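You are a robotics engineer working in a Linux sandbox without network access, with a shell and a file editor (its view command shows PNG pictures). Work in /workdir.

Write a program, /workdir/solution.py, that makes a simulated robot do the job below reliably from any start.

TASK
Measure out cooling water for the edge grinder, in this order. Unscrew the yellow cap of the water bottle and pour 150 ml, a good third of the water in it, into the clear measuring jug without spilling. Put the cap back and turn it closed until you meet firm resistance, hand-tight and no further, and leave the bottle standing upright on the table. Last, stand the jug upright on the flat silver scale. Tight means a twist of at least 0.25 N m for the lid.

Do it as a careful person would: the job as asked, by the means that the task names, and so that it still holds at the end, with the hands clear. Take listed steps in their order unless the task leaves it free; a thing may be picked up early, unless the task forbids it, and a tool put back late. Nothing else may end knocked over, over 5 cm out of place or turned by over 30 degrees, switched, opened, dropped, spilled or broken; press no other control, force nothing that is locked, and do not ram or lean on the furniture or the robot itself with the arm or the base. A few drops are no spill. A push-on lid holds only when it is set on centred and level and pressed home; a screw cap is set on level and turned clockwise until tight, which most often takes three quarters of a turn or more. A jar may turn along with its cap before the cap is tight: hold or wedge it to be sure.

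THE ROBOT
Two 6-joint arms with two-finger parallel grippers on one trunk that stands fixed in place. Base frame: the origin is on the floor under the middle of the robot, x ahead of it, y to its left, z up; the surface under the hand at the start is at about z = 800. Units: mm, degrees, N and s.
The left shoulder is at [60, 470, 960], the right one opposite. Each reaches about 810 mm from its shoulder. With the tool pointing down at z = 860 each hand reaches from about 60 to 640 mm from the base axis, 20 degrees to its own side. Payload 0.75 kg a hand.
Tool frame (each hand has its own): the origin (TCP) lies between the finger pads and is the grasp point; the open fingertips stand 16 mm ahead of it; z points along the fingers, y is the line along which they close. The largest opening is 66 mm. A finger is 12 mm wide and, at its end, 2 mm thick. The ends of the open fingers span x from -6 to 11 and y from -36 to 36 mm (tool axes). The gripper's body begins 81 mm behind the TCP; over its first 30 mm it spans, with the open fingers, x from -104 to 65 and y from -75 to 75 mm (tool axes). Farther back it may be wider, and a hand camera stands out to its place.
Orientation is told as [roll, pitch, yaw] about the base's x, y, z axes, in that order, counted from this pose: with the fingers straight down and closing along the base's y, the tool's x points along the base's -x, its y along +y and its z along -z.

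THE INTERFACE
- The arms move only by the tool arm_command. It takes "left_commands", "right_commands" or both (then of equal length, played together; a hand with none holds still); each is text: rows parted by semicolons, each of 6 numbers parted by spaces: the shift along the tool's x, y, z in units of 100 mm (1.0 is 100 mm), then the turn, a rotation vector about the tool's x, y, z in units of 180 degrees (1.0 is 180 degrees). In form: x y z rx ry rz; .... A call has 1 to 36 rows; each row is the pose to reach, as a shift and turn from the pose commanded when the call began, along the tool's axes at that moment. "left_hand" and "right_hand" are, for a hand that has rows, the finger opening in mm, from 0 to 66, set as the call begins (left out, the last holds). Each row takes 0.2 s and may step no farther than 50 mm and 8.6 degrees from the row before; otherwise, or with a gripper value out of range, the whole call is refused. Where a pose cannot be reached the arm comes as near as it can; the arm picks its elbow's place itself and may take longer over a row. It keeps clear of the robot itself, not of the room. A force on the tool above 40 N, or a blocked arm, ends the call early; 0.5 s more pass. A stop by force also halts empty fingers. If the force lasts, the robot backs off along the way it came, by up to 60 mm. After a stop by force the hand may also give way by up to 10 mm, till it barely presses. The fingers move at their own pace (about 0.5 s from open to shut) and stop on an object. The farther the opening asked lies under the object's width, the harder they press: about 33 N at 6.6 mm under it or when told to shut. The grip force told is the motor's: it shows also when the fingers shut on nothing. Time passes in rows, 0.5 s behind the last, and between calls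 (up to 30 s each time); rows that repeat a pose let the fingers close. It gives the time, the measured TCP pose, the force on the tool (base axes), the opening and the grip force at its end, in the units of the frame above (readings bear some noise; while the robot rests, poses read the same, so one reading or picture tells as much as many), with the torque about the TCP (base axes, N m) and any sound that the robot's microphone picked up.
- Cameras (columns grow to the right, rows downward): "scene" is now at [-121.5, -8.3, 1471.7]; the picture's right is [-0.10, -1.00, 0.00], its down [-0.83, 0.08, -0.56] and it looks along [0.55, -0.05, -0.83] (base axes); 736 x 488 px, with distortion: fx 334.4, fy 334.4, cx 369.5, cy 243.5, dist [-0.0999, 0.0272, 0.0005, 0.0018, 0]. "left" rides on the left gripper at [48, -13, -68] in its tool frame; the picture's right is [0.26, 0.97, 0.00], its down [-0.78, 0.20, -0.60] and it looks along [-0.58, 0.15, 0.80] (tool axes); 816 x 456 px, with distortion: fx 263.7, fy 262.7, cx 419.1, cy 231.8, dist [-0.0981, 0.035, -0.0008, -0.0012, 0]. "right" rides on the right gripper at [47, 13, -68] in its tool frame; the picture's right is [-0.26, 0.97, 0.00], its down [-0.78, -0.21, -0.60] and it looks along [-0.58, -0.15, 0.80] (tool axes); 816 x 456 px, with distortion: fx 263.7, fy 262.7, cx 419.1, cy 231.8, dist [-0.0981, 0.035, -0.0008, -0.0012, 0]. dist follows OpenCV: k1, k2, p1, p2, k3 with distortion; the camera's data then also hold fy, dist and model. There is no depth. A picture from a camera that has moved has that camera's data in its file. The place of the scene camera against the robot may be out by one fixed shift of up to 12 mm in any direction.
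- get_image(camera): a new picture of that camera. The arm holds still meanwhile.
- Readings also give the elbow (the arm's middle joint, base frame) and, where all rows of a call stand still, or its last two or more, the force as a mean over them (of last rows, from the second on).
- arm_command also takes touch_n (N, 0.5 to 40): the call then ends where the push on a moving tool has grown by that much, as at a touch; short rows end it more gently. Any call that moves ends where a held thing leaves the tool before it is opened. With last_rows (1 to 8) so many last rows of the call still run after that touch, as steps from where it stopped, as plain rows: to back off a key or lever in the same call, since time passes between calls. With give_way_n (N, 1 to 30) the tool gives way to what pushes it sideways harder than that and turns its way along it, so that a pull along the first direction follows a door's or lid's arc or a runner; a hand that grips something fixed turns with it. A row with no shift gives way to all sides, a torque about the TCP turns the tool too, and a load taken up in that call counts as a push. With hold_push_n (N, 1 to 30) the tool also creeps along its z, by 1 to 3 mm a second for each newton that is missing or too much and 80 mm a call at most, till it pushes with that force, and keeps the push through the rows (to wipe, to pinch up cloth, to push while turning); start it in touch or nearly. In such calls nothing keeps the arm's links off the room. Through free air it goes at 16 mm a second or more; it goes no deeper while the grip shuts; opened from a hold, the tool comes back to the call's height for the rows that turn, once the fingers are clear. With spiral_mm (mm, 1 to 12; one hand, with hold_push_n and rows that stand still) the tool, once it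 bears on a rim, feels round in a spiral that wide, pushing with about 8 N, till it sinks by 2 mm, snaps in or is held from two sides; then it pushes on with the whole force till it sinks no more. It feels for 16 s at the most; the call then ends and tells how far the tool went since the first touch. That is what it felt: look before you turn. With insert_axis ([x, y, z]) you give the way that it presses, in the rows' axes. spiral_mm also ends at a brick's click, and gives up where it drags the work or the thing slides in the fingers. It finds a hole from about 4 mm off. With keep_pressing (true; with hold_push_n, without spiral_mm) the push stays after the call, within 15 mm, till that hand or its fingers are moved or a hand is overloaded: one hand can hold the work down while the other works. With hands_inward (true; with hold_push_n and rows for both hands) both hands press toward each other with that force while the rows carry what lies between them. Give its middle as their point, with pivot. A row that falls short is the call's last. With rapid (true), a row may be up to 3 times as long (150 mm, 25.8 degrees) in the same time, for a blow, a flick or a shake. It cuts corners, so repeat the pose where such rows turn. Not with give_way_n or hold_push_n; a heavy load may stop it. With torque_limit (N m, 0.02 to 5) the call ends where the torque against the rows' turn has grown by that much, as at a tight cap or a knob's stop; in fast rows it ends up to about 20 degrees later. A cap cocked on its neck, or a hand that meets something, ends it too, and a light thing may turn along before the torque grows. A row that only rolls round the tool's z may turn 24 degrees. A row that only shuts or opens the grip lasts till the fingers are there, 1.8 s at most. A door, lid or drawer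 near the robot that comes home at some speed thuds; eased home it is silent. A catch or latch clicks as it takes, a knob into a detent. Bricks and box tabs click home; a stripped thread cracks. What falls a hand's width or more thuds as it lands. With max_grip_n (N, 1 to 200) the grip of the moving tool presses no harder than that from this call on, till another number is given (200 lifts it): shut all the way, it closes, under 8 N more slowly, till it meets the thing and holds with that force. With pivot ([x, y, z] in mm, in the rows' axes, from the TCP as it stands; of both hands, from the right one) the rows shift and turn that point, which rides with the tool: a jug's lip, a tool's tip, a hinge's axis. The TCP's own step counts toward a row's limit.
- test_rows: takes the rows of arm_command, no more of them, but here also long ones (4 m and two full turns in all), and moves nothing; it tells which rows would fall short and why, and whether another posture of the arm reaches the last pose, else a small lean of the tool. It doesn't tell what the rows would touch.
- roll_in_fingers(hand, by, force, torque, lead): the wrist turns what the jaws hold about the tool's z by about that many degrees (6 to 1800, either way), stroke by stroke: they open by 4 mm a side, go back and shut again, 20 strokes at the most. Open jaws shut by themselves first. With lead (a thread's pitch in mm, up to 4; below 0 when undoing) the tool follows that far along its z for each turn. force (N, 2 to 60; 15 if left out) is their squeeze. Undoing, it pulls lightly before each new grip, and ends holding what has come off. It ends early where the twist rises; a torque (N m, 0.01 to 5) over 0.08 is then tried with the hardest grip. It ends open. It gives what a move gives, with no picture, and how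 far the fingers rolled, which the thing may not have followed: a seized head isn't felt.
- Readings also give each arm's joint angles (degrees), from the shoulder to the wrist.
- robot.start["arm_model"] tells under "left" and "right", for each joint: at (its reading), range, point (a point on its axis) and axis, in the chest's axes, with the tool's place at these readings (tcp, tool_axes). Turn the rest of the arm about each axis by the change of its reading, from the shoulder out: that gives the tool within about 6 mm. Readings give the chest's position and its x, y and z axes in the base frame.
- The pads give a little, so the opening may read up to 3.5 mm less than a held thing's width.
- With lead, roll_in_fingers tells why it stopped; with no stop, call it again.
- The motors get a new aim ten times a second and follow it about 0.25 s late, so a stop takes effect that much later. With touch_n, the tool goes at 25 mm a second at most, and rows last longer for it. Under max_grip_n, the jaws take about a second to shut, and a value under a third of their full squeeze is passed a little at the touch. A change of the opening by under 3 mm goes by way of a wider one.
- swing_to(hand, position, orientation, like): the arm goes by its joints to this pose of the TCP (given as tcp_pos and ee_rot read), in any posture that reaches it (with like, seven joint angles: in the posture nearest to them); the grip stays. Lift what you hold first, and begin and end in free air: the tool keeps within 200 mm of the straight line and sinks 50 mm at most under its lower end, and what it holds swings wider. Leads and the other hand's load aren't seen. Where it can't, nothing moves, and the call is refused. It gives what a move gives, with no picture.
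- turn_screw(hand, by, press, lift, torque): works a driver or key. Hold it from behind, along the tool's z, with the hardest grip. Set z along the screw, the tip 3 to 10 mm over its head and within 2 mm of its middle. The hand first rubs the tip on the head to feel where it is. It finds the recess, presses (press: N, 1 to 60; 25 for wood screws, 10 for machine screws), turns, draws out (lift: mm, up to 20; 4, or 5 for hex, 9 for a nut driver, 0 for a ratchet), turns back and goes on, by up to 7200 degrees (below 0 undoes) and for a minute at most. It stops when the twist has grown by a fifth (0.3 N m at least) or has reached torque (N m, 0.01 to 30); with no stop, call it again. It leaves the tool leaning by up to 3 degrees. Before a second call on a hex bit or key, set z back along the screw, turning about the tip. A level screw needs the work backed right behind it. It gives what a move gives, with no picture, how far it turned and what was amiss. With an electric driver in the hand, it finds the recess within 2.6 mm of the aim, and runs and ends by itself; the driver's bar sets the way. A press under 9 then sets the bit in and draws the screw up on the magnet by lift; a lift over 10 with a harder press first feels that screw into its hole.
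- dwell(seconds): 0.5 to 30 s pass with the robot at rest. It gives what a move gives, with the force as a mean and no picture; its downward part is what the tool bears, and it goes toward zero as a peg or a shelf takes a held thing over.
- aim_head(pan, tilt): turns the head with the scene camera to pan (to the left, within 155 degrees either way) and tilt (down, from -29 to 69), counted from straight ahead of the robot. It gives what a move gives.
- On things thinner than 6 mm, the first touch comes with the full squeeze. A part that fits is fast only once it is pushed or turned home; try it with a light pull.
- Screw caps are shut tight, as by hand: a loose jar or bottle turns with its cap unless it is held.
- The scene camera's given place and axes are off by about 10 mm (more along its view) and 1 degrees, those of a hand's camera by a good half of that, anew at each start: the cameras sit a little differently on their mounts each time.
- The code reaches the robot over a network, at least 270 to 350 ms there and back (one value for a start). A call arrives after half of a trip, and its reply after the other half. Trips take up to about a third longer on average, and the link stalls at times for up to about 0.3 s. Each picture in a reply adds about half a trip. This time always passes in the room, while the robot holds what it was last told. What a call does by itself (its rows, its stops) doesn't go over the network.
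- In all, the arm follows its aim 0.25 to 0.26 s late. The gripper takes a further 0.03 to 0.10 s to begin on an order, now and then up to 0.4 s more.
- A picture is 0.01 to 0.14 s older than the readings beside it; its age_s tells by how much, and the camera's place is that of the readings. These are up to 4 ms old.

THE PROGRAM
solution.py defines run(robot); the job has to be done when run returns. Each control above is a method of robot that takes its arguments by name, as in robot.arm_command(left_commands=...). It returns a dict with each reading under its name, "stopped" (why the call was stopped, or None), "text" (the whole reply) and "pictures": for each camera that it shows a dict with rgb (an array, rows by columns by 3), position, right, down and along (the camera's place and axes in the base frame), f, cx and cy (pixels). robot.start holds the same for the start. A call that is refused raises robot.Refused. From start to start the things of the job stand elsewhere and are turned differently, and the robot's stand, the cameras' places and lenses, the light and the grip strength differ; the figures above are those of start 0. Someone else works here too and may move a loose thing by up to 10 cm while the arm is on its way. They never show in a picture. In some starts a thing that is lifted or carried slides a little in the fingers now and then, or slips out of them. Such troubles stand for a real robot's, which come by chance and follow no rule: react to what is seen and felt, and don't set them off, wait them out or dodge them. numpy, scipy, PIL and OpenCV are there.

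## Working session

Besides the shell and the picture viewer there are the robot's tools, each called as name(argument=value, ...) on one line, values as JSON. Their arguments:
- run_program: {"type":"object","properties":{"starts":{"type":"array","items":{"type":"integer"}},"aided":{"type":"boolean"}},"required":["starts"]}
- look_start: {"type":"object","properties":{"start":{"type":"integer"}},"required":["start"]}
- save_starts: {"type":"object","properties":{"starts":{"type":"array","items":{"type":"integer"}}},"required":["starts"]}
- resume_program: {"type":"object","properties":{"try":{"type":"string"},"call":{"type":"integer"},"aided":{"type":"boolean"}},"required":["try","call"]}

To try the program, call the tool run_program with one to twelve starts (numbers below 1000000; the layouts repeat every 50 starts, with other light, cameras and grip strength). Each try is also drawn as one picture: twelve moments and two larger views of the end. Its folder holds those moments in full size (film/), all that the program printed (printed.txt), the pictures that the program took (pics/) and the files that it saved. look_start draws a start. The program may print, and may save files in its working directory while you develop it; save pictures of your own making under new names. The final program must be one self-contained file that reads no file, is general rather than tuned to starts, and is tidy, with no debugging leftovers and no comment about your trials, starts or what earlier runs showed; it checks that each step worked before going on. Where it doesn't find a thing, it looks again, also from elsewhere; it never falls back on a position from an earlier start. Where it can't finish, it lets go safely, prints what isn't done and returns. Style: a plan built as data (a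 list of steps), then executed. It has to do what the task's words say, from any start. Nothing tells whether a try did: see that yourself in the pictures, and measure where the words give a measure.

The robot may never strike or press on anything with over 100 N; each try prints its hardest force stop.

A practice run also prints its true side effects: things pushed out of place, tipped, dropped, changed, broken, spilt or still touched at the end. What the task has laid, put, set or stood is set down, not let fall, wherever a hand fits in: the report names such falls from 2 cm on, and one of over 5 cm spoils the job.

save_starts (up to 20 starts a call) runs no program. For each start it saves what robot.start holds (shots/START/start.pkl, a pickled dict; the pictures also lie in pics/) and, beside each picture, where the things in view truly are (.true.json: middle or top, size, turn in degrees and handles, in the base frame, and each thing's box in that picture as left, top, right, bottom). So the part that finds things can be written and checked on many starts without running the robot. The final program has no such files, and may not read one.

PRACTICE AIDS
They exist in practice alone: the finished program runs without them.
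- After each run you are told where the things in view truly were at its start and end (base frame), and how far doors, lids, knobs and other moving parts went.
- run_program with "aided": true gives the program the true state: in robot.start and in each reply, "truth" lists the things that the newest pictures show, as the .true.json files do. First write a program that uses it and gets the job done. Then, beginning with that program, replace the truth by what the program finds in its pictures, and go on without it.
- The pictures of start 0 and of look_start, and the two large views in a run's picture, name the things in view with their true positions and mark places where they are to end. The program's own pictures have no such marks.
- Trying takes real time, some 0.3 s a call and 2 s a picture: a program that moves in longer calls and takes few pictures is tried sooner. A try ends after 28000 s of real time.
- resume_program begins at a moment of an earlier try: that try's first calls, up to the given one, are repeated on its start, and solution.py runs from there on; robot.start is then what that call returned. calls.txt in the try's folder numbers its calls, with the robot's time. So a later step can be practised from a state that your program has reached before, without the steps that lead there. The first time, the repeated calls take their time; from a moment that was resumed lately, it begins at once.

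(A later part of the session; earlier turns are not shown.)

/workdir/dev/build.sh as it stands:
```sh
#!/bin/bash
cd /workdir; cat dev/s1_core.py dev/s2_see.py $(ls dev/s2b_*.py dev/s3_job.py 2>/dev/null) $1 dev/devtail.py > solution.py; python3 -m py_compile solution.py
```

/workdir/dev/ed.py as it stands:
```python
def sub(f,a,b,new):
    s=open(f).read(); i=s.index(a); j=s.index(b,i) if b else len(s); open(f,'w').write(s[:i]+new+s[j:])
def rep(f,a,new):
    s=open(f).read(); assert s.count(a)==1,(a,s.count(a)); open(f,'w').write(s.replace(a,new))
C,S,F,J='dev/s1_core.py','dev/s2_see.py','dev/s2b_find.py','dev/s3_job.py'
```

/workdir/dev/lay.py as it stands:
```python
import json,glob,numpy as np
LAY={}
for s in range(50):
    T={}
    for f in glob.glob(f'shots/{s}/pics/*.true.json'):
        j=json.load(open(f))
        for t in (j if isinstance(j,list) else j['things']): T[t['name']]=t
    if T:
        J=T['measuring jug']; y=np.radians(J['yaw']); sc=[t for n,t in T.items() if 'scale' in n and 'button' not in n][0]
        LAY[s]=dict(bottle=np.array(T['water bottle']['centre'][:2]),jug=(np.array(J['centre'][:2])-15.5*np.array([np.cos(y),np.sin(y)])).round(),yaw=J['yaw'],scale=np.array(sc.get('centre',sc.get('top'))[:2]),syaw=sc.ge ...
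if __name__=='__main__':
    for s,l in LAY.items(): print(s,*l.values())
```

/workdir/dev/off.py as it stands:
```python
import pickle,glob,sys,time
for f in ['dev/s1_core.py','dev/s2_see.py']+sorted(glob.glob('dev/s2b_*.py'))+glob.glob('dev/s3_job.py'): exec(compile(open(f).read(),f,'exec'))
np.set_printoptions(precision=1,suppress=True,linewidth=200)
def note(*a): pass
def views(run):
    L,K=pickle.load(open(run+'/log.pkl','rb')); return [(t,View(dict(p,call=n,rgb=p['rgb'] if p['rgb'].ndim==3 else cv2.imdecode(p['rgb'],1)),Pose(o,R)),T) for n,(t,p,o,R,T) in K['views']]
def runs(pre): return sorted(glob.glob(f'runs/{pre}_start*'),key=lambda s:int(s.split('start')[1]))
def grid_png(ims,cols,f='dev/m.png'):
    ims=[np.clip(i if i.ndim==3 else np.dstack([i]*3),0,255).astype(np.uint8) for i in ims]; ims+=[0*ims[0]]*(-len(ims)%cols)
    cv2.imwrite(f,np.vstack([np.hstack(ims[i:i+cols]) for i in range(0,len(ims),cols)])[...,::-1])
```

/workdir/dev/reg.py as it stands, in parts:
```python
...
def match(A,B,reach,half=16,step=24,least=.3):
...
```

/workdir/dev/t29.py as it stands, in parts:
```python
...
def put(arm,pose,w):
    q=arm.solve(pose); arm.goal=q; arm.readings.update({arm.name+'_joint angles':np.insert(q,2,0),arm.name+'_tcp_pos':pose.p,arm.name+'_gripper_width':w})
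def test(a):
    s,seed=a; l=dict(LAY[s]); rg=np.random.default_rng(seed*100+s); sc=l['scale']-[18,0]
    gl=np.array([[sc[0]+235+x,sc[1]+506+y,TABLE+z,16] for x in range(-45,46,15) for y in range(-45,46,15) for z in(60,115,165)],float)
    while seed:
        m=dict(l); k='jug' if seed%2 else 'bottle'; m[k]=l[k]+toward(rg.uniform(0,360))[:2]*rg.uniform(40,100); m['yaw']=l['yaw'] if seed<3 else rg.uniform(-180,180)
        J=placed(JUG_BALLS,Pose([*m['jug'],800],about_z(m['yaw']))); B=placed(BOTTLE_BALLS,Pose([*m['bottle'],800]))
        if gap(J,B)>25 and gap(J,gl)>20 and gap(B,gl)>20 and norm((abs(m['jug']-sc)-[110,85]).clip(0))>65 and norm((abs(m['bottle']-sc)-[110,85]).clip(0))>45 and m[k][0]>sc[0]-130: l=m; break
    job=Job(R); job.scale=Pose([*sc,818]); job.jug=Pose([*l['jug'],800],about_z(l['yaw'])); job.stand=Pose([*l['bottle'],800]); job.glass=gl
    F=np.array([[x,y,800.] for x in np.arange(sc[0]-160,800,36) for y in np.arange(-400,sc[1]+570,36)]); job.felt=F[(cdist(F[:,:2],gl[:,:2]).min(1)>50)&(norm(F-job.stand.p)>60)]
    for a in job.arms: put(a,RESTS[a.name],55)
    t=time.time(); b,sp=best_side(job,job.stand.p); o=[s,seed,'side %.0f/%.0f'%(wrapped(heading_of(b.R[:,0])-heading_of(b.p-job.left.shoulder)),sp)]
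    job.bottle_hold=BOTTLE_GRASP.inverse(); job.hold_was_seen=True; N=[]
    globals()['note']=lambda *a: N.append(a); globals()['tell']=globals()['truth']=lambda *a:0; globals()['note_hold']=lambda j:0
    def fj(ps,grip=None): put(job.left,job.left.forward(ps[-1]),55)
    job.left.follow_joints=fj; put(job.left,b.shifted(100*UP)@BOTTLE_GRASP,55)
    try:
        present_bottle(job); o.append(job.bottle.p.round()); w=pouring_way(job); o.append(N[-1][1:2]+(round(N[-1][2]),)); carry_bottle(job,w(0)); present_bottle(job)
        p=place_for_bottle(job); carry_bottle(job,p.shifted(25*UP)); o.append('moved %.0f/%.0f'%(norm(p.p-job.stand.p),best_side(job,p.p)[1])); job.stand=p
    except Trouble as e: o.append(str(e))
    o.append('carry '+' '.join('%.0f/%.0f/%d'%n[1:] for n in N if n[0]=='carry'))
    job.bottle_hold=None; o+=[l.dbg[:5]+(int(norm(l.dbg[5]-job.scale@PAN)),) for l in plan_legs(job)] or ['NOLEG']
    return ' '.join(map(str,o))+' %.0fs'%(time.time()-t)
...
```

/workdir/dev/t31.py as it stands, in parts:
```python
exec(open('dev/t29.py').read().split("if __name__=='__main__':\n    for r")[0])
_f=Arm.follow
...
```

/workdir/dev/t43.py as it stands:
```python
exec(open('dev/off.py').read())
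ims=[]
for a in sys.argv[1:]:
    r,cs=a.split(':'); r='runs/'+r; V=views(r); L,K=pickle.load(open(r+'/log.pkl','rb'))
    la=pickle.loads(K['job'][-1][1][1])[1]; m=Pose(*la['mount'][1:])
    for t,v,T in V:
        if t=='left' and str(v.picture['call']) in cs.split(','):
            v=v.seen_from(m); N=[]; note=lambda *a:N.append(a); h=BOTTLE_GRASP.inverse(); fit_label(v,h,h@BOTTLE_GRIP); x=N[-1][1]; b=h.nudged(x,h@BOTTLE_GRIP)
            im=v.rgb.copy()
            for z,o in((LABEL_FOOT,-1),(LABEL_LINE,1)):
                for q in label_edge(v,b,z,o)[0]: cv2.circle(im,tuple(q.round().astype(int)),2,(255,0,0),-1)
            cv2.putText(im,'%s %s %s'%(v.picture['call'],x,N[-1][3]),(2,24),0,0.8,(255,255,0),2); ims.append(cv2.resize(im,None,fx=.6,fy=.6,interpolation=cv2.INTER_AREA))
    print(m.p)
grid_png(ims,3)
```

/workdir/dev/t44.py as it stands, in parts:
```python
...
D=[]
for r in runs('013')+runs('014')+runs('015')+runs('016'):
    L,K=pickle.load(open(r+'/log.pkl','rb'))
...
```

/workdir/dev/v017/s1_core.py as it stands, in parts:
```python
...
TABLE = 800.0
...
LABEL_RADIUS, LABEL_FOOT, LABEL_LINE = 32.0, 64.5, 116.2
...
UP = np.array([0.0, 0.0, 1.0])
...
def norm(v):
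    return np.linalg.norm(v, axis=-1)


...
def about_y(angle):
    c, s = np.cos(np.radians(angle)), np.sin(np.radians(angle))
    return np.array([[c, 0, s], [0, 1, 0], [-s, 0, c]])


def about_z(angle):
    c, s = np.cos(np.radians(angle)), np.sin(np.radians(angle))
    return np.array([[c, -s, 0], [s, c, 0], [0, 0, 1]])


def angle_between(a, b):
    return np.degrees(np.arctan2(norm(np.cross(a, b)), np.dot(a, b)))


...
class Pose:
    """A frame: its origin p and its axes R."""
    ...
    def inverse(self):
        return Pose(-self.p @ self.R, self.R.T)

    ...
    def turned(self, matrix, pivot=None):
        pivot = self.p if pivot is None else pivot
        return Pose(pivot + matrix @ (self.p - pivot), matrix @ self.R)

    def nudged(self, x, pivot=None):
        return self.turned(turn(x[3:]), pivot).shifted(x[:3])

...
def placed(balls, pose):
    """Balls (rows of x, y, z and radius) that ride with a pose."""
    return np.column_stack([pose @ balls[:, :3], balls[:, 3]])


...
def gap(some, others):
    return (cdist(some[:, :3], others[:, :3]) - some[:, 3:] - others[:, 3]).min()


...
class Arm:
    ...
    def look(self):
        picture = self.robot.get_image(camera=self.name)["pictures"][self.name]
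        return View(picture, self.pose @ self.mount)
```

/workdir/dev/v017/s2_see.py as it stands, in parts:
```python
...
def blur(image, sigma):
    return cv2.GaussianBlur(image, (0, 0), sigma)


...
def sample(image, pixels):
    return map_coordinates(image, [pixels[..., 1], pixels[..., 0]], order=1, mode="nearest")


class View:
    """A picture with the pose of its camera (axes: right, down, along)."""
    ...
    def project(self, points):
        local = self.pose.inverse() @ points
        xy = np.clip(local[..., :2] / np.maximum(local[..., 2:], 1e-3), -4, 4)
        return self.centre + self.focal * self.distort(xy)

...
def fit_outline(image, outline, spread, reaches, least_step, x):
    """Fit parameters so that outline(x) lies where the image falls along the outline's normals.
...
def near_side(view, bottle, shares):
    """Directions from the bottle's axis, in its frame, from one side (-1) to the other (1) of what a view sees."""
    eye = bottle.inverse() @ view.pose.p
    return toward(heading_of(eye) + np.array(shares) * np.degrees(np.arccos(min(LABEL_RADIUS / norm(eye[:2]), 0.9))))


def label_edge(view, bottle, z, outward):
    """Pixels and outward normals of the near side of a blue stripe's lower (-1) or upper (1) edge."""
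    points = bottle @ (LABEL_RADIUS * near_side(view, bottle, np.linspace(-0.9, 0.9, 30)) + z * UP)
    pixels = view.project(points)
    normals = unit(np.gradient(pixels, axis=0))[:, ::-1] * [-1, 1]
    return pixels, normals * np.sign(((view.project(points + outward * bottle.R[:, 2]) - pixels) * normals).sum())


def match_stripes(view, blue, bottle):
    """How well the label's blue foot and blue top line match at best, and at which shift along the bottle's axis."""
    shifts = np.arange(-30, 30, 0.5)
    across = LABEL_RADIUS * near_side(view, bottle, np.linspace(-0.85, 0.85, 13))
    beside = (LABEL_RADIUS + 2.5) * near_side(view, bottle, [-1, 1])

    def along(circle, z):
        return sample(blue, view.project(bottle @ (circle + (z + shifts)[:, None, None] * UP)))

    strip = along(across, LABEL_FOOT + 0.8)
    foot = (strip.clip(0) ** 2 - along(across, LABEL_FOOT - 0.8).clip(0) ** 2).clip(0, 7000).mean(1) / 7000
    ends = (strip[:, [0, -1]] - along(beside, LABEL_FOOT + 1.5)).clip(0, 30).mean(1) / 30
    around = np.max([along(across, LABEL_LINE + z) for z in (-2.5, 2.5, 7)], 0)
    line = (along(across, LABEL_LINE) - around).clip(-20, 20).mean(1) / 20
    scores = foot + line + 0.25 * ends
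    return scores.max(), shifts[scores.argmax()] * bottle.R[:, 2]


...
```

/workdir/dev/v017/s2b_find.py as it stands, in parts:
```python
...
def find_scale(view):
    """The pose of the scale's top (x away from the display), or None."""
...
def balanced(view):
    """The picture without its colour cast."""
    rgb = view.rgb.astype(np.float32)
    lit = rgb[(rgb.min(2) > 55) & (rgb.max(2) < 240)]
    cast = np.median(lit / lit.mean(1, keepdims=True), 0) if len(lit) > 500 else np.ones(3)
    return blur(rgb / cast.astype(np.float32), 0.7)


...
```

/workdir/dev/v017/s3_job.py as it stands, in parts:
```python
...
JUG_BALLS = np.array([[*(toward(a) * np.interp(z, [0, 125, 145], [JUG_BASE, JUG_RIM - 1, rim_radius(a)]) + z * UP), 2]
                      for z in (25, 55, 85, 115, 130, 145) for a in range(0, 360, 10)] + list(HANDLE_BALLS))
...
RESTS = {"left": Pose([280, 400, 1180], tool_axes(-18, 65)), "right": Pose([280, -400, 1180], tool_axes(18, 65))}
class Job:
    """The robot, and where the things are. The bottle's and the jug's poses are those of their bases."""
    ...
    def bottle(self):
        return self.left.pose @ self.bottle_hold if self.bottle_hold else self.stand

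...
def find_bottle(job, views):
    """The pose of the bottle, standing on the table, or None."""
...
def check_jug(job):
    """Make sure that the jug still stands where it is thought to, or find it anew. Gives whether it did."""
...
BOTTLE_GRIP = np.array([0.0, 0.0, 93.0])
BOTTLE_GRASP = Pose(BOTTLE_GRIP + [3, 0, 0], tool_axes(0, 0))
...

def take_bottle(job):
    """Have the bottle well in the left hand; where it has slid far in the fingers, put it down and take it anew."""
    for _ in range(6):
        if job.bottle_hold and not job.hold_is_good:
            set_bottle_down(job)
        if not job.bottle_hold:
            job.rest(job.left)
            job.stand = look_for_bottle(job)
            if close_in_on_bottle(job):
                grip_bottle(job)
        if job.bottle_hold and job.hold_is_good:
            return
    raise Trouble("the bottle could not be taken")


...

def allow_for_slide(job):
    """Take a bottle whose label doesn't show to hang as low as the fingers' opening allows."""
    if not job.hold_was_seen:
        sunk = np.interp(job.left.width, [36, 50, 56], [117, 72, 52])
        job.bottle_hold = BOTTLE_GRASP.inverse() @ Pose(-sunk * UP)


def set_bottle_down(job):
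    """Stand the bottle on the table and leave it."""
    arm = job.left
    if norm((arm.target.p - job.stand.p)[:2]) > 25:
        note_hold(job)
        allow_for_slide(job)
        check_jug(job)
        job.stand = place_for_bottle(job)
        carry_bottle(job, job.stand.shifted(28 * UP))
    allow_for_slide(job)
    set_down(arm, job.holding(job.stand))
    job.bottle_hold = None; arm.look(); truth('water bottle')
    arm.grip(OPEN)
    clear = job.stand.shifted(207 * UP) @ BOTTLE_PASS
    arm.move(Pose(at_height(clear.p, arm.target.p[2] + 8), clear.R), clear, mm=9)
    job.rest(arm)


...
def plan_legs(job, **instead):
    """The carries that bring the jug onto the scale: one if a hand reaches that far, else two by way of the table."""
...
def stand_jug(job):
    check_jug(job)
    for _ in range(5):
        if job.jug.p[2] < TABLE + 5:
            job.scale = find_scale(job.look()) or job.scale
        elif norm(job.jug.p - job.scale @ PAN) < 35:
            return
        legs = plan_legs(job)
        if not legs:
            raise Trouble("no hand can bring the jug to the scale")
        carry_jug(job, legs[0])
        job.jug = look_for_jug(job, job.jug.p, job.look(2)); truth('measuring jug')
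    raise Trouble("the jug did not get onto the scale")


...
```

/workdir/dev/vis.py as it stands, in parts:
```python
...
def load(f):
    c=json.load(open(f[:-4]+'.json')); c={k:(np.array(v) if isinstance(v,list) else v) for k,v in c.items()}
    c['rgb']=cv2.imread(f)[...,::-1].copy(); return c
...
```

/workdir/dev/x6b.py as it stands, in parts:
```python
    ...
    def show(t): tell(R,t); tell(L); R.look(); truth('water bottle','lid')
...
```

View /workdir/dev/m.png

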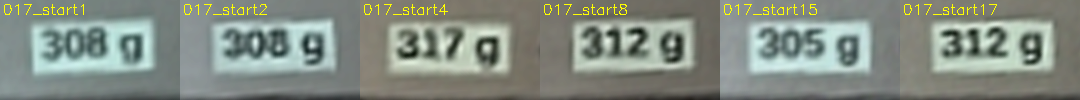

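```bash
cd /workdir && grep -E "^\[(12[6-9]|13[0-9]) " runs/017_start17/n.txt | cut -c1-150; python3 dev/t43.py 017_start17:45,73,101,126,154,158,176 017_start1:108 017_start15:69,78 017_start4:80,124
```

```text
[126 299]   label [ 14.1   1.2 -11.2  -0.   13.4  -0.4] share 0.38 0.97 [ 15.   1. -12.   0.  15.   0.]
[128 302]   label [ 14.8   1.2 -12.   -0.   14.9  -0.1] share 0.37 0.95 [ 15.   1. -12.   0.  15.   0.]
[130 302]   jug at [0.6 0.6 0. ] 81.0 score 7.27
[130 302] carry 1005.82 67.28 0
[132 309]   label [ 14.6   1.3 -11.9  -0.   14.7  -0.2] share 0.41 0.97 [ 15.   1. -12.   0.  15.   0.]
[134 318] down left [307.8  99.1 901.7] err [ 0.8  0.3 -4.2] [0.6 0.4 0.3] q [  56.   40.  138.    0. -101.   -0.] F [-2.7  3.9 -4.1] [-0.33, -0.27, -
[135 320] down left [307.5  99.4 900.6] err [0.5 0.7 0.7] [-0.2 -0.1  0.3] q [  56.   41.  137.    0. -103.   -0.] F [-3.   4.3 -1. ] [-0.07, -0.13, -
[136 322]    > arm_command ['the left forearm leant on something, up to 12 N']
[136 322] down left [308.   98.2 900.8] err [ 1.  -0.6  7. ] [-0.9 -0.9 -0.1] q [  56.   41.  136.   -0. -104.   -0.] F [-4.   2.2  2.8] [-0.1, -0.19,
[137 322]   TRUE water bottle [300.0, 106.0, 909.0] -107.0 15 [794.0, 1023.0]
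[139 332]    > arm_command ['the left forearm leant on something, up to 5 N']
[ 37.2 -19.9 -58.2]
[ 43.3 -15.1 -62.3]
[ 51.4 -14.3 -69.8]
[ 40.1 -12.7 -58.2]
```

View /workdir/dev/m.png

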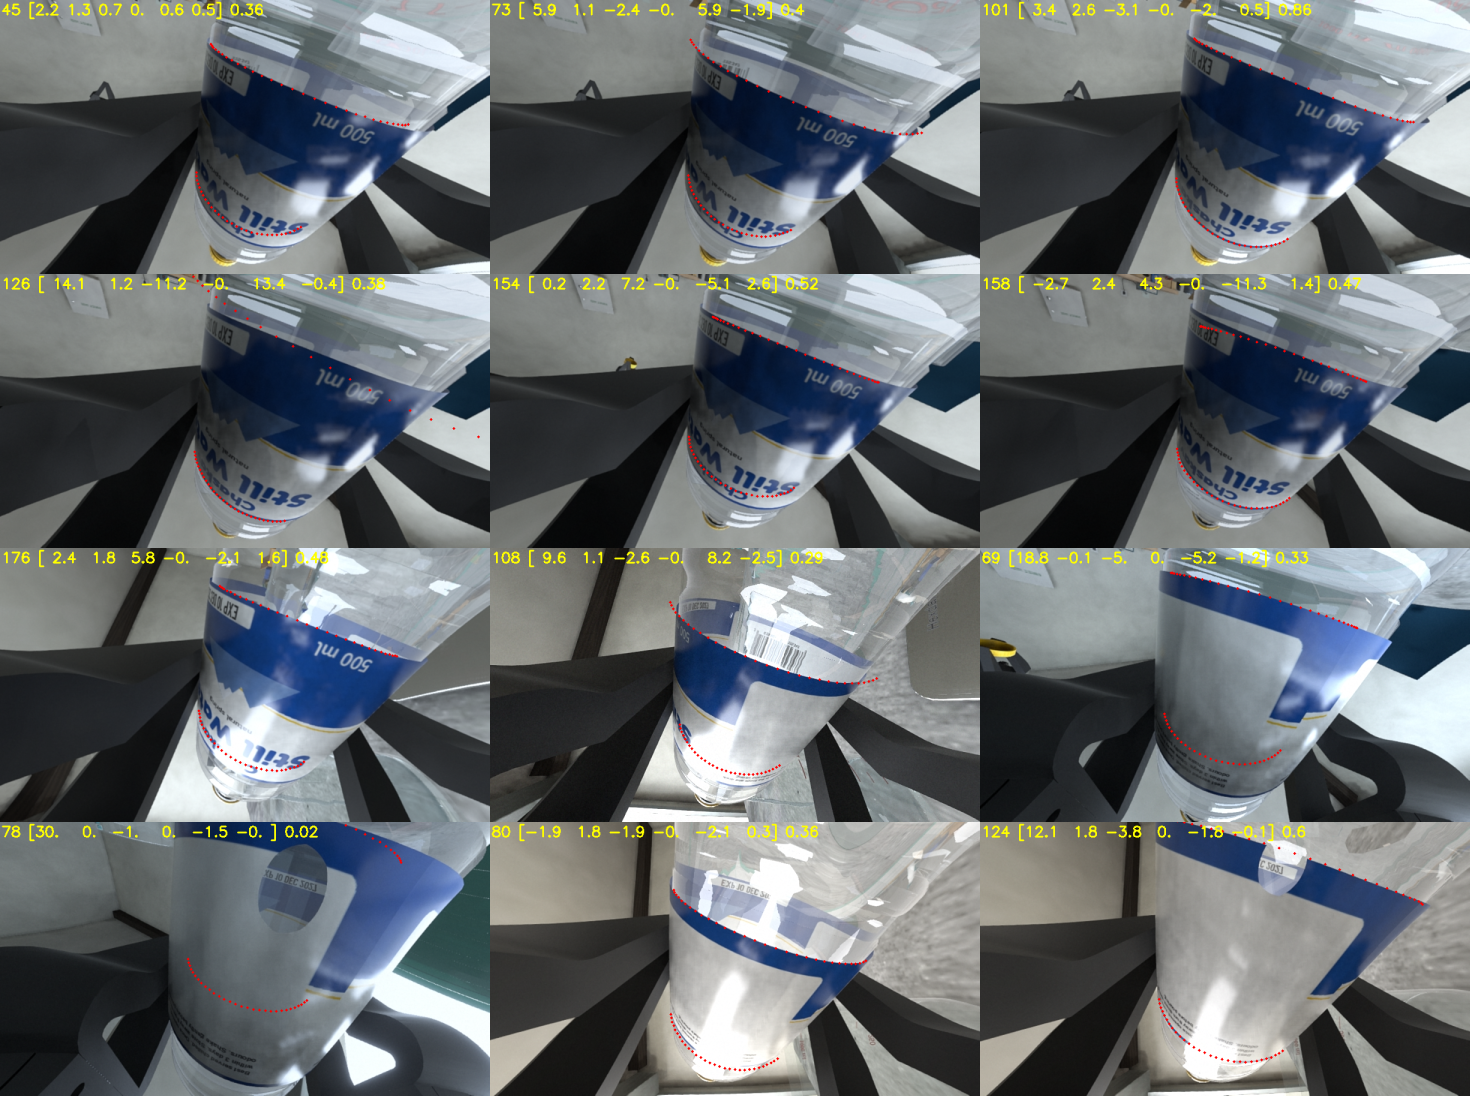

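```bash
cd /workdir && python3 - <<'E'
s=open('dev/t44.py').read().split("ims=[]")[0].replace("runs('013')+runs('014')+runs('015')+runs('016')","sum((runs(p) for p in sys.argv[1:]),[])")
open('dev/held.py','w').write(s)
E
python3 dev/held.py 014 015 016 017; cat > /tmp/e.py <<'E'
exec(open('dev/ed.py').read())
sub(S,"def match_stripes(",None,'''def match_stripes(view, blue, streaks, bottle):
    """How well the label's blue foot and top line match at best, and at which shift along the bottle's axis."""
    shifts = np.arange(-36, 12, 0.5)
    across = LABEL_RADIUS * near_side(view, bottle, np.linspace(-0.85, 0.85, 15))
    beside = (LABEL_RADIUS + 2.5) * near_side(view, bottle, [-1, 1])

    def along(image, circle, z):
        return sample(image, view.project(bottle @ (circle + (z + shifts)[:, None, None] * UP)))

    strip, below = (along(blue, across, LABEL_FOOT + z).clip(0) for z in (0.8, -0.8))
    foot = (strip ** 2 - below ** 2).clip(0, 7000).mean(1) / 7000
    ends = (strip[:, [0, -1]] - along(blue, beside, LABEL_FOOT + 1.5)).clip(0, 30).mean(1) / 30
    scores = foot + 0.25 * ends + along(streaks, across, LABEL_LINE).mean(1)
    return scores.max(), shifts[scores.argmax()] * bottle.R[:, 2]


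def fit_label(view, bottle, pivot):
    """The held bottle's pose in the tool's frame, by the blue stripes of its label; None if they don't show."""
    rgb = balanced(view)
    blue = 255 * (rgb[..., 2] - rgb[..., 0]) / (blur(rgb[..., 2], 1) + 25)
    ink = blue - 100 * np.log(rgb[..., 0] + 25)
    streaks = (blur(ink, 1) - blur(ink, 3.5)).clip(-12, 12) / 12

    def matched(aside, depth, pitch):
        x = np.array([0.0, aside, depth, 0, pitch, 0])
        score, shift = match_stripes(view, blue, streaks, bottle.nudged(x, pivot))
        return score - 0.01 * abs(pitch), x + np.r_[shift, 0, 0, 0]

    def outline(x):
        edges = [label_edge(view, bottle.nudged(x, pivot), z, outward)
                 for z, outward in ((LABEL_FOOT, -1), (LABEL_FOOT, -1), (LABEL_LINE - 0.9, -1), (LABEL_LINE + 0.9, 1))]
        return tuple(np.vstack(part) for part in zip(*edges))

    matches = sorted((matched(*pose) for pose in product((1, 2.3), range(-20, 9, 2), range(-15, 16, 3))), key=lambda match: -match[0])
    spread = np.array([30, 2, 15, 0.01, 8, 0.5])
    x, share = max((fit_outline(ink, outline, spread, (4, 2, 2), 8, start) for _, start in matches[:4]), key=lambda fit: fit[1])
    note('  label', x, 'share', round(share, 2), round(matches[0][0], 2), matches[0][1])
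    return bottle.nudged(x * [1, 0, 1, 0, 1, 0], pivot) if share > 0.55 else None


''')
E
python3 /tmp/e.py; cat > dev/t45.py <<'E'
exec(open('dev/off.py').read())
from multiprocessing import Pool
D=pickle.load(open('dev/held.pkl','rb'))
def f(i):
    r,p,mp,mR,T=D[i]; v=View(p,Pose(mp,mR)); N=[]; globals()['note']=lambda *a:N.append(a); h=BOTTLE_GRASP.inverse(); t=time.time(); b=fit_label(v,h,h@BOTTLE_GRIP)
    x=N[-1][1]; w=Pose(*p['tool'])@h.nudged(x*[1,0,1,0,1,0],h@BOTTLE_GRIP)
    return x,N[-1][3],N[-1][4],time.time()-t,(w@[0,0,106.5])[2]-T['centre'][2],angle_between(UP,w.R[:,2])-T['tilt'],bool(b)
if __name__=='__main__':
    R=Pool(2).map(f,range(len(D))); pickle.dump(R,open('dev/held_fit.pkl','wb'))
    print(len(R),'time',np.mean([r[3] for r in R]),'share',100*np.percentile([r[1] for r in R],[1,5,10,25,50]),'score',100*np.percentile([r[2] for r in R],[1,5,10,25,50]))
    G=np.array([r[4:6] for r in R if r[6]]); print(G.mean(0),G.std(0),np.median([r[0] for r in R],0))
    for d,r in zip(D,R):
        if r[1]<.62 or abs(r[4])>7 or abs(r[5])>3: print(d[0],d[1]['call'],*r[:3],np.array(r[4:6]))
E
python3 dev/t45.py
```

```text
331
331 time 0.7653478135515196 share [42.1 54.  71.  83.  90. ] score [ 92. 123. 146. 163. 182.]
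[-1.1  0.1] [1.7 0.7] [ 9.2  1.3 -1.1  0.  -0.2 -0.3]
014_start9 46 [ 4.3  1.7  4.2 -0.  -4.7  0.2] 0.88 1.9 [3.6 4.8]
016_start4 50 [18.3  2.1 -5.1  0.   4.8  2. ] 0.5 1.13 [-7.3  3.7]
016_start4 73 [26.3  1.4 -6.4 -0.   7.  -0.1] 0.48 1.11 [-7.8  6.6]
016_start4 81 [33.9  0.8 -7.8 -0.   8.7 -1.5] 0.49 0.84 [-9.   7.8]
016_start4 86 [21.   3.3 -8.9  0.   9.5  3.7] 0.4 0.69 [1.1 6.3]
016_start4 95 [19.   3.6 -8.2  0.   5.8  4. ] 0.37 0.73 [ 3.9 -7.8]
016_start4 152 [24.6  1.4 -5.9 -0.   5.8 -0.1] 0.48 0.98 [-8.3  4.2]
016_start4 153 [24.7  1.4 -6.  -0.   6.  -0. ] 0.47 0.97 [-8.5  4.4]
016_start4 157 [23.1  1.7 -4.8  0.   3.4  0.3] 0.52 1.09 [-4.8  2.6]
016_start4 158 [24.1  1.5 -5.7  0.   5.4  0.1] 0.53 1.08 [-5.9  4.6]
016_start4 167 [24.   1.7 -5.8  0.   5.4  0.4] 0.51 1.03 [-7.1  4.1]
016_start19 68 [ 8.   1.5 -2.5 -0.   2.  -0.5] 0.5 1.19 [3.2 0.7]
016_start19 69 [ 6.6  1.7 -1.8 -0.   0.8 -0. ] 0.53 1.24 [ 4.6 -0.1]
016_start19 71 [11.3  1.3 -2.9  0.  -0.5 -0.1] 0.54 1.22 [-0.   0.1]
016_start19 72 [11.2  1.4 -2.9  0.  -0.5 -0.1] 0.54 1.2 [0.  0.1]
016_start19 80 [ 8.4  1.3 -2.7 -0.   2.3 -0.5] 0.5 1.26 [2.3 1.8]
016_start19 81 [ 8.1  1.3 -2.6 -0.   2.1 -0.4] 0.5 1.25 [2.5 1.7]
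016_start19 91 [ 8.5  1.7 -1.7 -0.  -3.   0.3] 0.66 1.19 [1.4 4.3]
017_start15 78 [ 24.7   1.6 -16.9   0.   -6.4  -0.4] 0.33 0.92 [-3.9 -2.7]
017_start15 88 [ 24.7   0.9 -17.8  -0.   -3.4   0.3] 0.37 0.92 [-5.  -2.8]
```

```bash
cd /workdir && cat > /tmp/e.py <<'E'
exec(open('dev/ed.py').read())
rep(S,"share > 0.55 else","share > 0.6 else")
sub(J,"def allow_for_slide","def set_bottle_down",'''def allow_for_slide(job):
    """Take a bottle whose label doesn't show to hang as low as the fingers' opening allows.

    One that leans far ahead is not fully righted, since that would bring the wrist down onto the table.
    """
    if not job.hold_was_seen:
        sunk = np.interp(job.left.width, [36, 50, 56], [117, 72, 52])
        job.bottle_hold = BOTTLE_GRASP.inverse() @ Pose(-sunk * UP)
    lean = 90 - angle_between(UP, job.bottle_hold.R[:, 2])
    job.bottle_hold = job.bottle_hold.turned(about_y(min(0, 4 - lean)), np.zeros(3))


''')
E
python3 /tmp/e.py; dev/build.sh; python3 - <<'E'
import pickle,glob
for r in sorted(glob.glob('/workdir/runs/01[4567]_*')):
    L,K=pickle.load(open(r+'/log.pkl','rb')); last=None
    c3=[c for c,(n,d) in K['job'] if n=='stand_jug']; 
    for i,l in enumerate(L[:(c3[0]+7 if c3 else None)]):
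        for t in l['truth']:
            if t['name']=='measuring jug':
                if last and abs(t['centre'][0]-last[1][0])+abs(t['centre'][1]-last[1][1])>2: print(r,last,i,t['centre'],l['state']['left_tcp_pos'])
                last=(i,t['centre'])
E
grep -E "^\[(6[3-9]|7[0-9]|8[0-9]) " runs/016_start8/n.txt | cut -c1-120 | head -24; grep -h "jug at" runs/01[567]*/n.txt | tr -d '[]' | awk '{d=sqrt($5^2+$6^2); if(d<8){n++; if($NF<6.2)l=l" "$NF} else f=f" "$NF} END{print n,"low:",l,"\nfar:",f}'
```

```text
/workdir/runs/016_start8 (39, [592.0, 70.0, 872.0]) 40 [513.0, 33.0, 872.0] [431.3, 167.6, 981.5]
/workdir/runs/016_start8 (44, [513.0, 33.0, 872.0]) 45 [512.0, 30.0, 872.0] [262.5, -142.3, 999.3]
[63 152] == pour 150 ml into the jug
[65 152]   jug at [-80.1 -39.9   0. ] -15.0 score 10.32
[67 158]   jug [500.9  32.4 945.3] -15.0 score 13.65
[69 164]   jug [501.5  31.5 945.3] -18.0 score 16.33
[70 169] pour way (1, 0, 12) 16.12
[70 169] carry 1010.42 72.3 0
[72 173]   label [ 0.5  1.9 -0.8  0.  -0.9 -0.3] share 0.82
[74 179]   label [ 0.2  1.8 -0.7 -0.  -1.2  0.1] share 0.8
[76 179]   jug at [ 16.5 -46.5   0. ] -117.0 score 5.91
[78 186]   jug [500.9  30.3 945.3] -18.0 score 16.02
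[81 195]   label [ 1.2  1.4 -1.2 -0.  -0.2  0.1] share 0.92
[83 195]   jug at [-0.6 -0.6  0. ] 156.0 score 6.04
[86 209]   label [ 1.9  1.3 -1.7 -0.   0.6 -0.1] share 0.88
[87 212] tilt 85.54 85.39 85.34
[88 217] tilt 85.54 85.39 85.34
[89 221] tilt 85.54 85.39 85.34
[89 221] tilt 85.54 85.39 85.34
[89 221] tilt 85.54 85.39 85.34
[89 221] tilt 85.54 85.39 85.34
[89 221] tilt 85.54 85.39 85.34
[89 221] tilt 85.54 85.39 85.34
125 low:  4.39 6.0 5.57 5.18 5.39 5.61 6.12 5.6 6.06 5.54 5.19 5.85 4.93 5.81 5.81 5.94 5.98 5.85 5.84 6.04 5.63 6.19 6.14 6.06 5.94 5.63 5.19 6.05 4.86 5.13 
far:  4.74 5.06 5.1 4.69 4.75 5.51 5.7 4.68 5.55 5.26 6.22 4.78 4.5 4.77 4.9 4.51 6.12 5.31 4.93 6.32 4.77 4.15 4.52 4.39 4.89 4.51 4.82 4.84 5.23 10.32 5.91 5.37 5.69 4.87 5.36 5.16 5.21 4.87 5.31 4.62 4.95 4.59 4.71 4.46 4.6
```

```bash
cd /workdir && cat > /tmp/e.py <<'E'
exec(open('dev/ed.py').read())
rep(J,"        take_bottle(job)\n        load, around","        take_bottle(job)\n        check_jug(job)\n        load, around")
rep(J,"            job.scale = find_scale(job.look()) or job.scale\n","            scene = job.look()\n            job.scale, job.stand = find_scale(scene) or job.scale, find_bottle(job, [scene]) or job.stand\n")
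E
python3 /tmp/e.py; python3 dev/lay.py | tr -d '[]' | awk '{printf "%s: b %d,%d j %d,%d y%d s %d,%d |",$1,$2,$3,$4,$5,$6,$7,$8}'; echo; cat > dev/t48.py <<'E'
exec(open('dev/t29.py').read().split('def test')[0])
def test(a):
    x,y,yaw,sc=a
    gl=np.array([[sc[0]+235+x,sc[1]+506+y,TABLE+z,16] for x in range(-45,46,15) for y in range(-45,46,15) for z in(60,115,165)],float)
    job=Job(R); job.scale=Pose([*sc,818]); job.jug=Pose([x,y,800],about_z(yaw)); job.stand=Pose([300,250,800]); job.glass=gl
    J=placed(JUG_BALLS,job.jug)
    if gap(J,gl)<15 or norm((abs(np.array([x,y])-sc)-[110,85]).clip(0))<60: return ' '
    F=np.array([[x,y,800.] for x in np.arange(sc[0]-160,800,36) for y in np.arange(-400,sc[1]+570,36)]); job.felt=F[(cdist(F[:,:2],gl[:,:2]).min(1)>50)]
    for a in job.arms: put(a,RESTS[a.name],55)
    l=plan_legs(job,bottle=None); return '#' if not l else '2' if len(l)>1 else (str.upper if l[0].dbg[1]<40 else str)(l[0].arm.name[0])
if __name__=='__main__':
    P=Pool(2); sc=np.array([float(v) for v in sys.argv[1:3]]); Y=range(280,-121,-50); print('    ',*['%4d'%y for y in Y])
    for x in range(700,299,-50): print(x,'',*[''.join(P.map(test,[(x,y,w,sc) for w in(10,100,190,280)])) for y in Y],flush=True)
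E
time python3 dev/t48.py 440 -190
```

```text
0: b 448,159 j 460,-30 y0 s 408,-190 |1: b 362,245 j 597,109 y-26 s 458,-90 |2: b 331,135 j 520,196 y144 s 408,-90 |3: b 347,116 j 506,67 y-61 s 408,-190 |4: b 435,17 j 565,101 y84 s 408,-140 |5: b 386,106 j 508,-16 y-1 s 408,-190 |6: b 393,96 j 498,-63 y-5 s 408,-240 |7: b 427,190 j 429,41 y-179 s 458,-140 |8: b 426,183 j 577,75 y-19 s 408,-140 |9: b 505,205 j 460,20 y0 s 408,-140 |10: b 343,173 j 581,101 y-16 s 408,-90 |11: b 322,18 j 548,23 y-21 s 408,-190 |12: b 400,242 j 445,90 y176 s 408,-90 |13: b 436,160 j 573,24 y-179 s 458,-140 |14: b 494,195 j 460,20 y0 s 408,-140 |15: b 499,280 j 555,104 y41 s 408,-90 |16: b 479,151 j 444,25 y4 s 408,-140 |17: b 358,74 j 520,53 y-4 s 408,-140 |18: b 332,252 j 345,114 y-172 s 408,-140 |19: b 398,252 j 526,134 y82 s 408,-90 |
      280  230  180  130   80   30  -20  -70 -120
700            2 2  #### #### #### #### #### ####
650            2 2  2222 #### #### #### #### r#r#
600            2222 2222 2222 2222 r#r# rrrr     
550        2 2 2222 2222 2222 rrr2 rrrr          
500   222 2222 2222 2222 rrrr rrrr rrrr          
450  2222 2222 2222 2222 rrrr rrrr rrrr          
400  2222 2222 2222 rrrr rrrr rrrr rrrr          
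350  2222 2222 2222 rrrr rrrr rrrr rrrr          
300  2222 2222 rrrr rrrr rrrr rrrr rrrr          
real	1m3.819s
user	1m52.449s
sys	0m0.266s
```

```bash
cd /workdir && dev/build.sh
```

```text
(no output)
```

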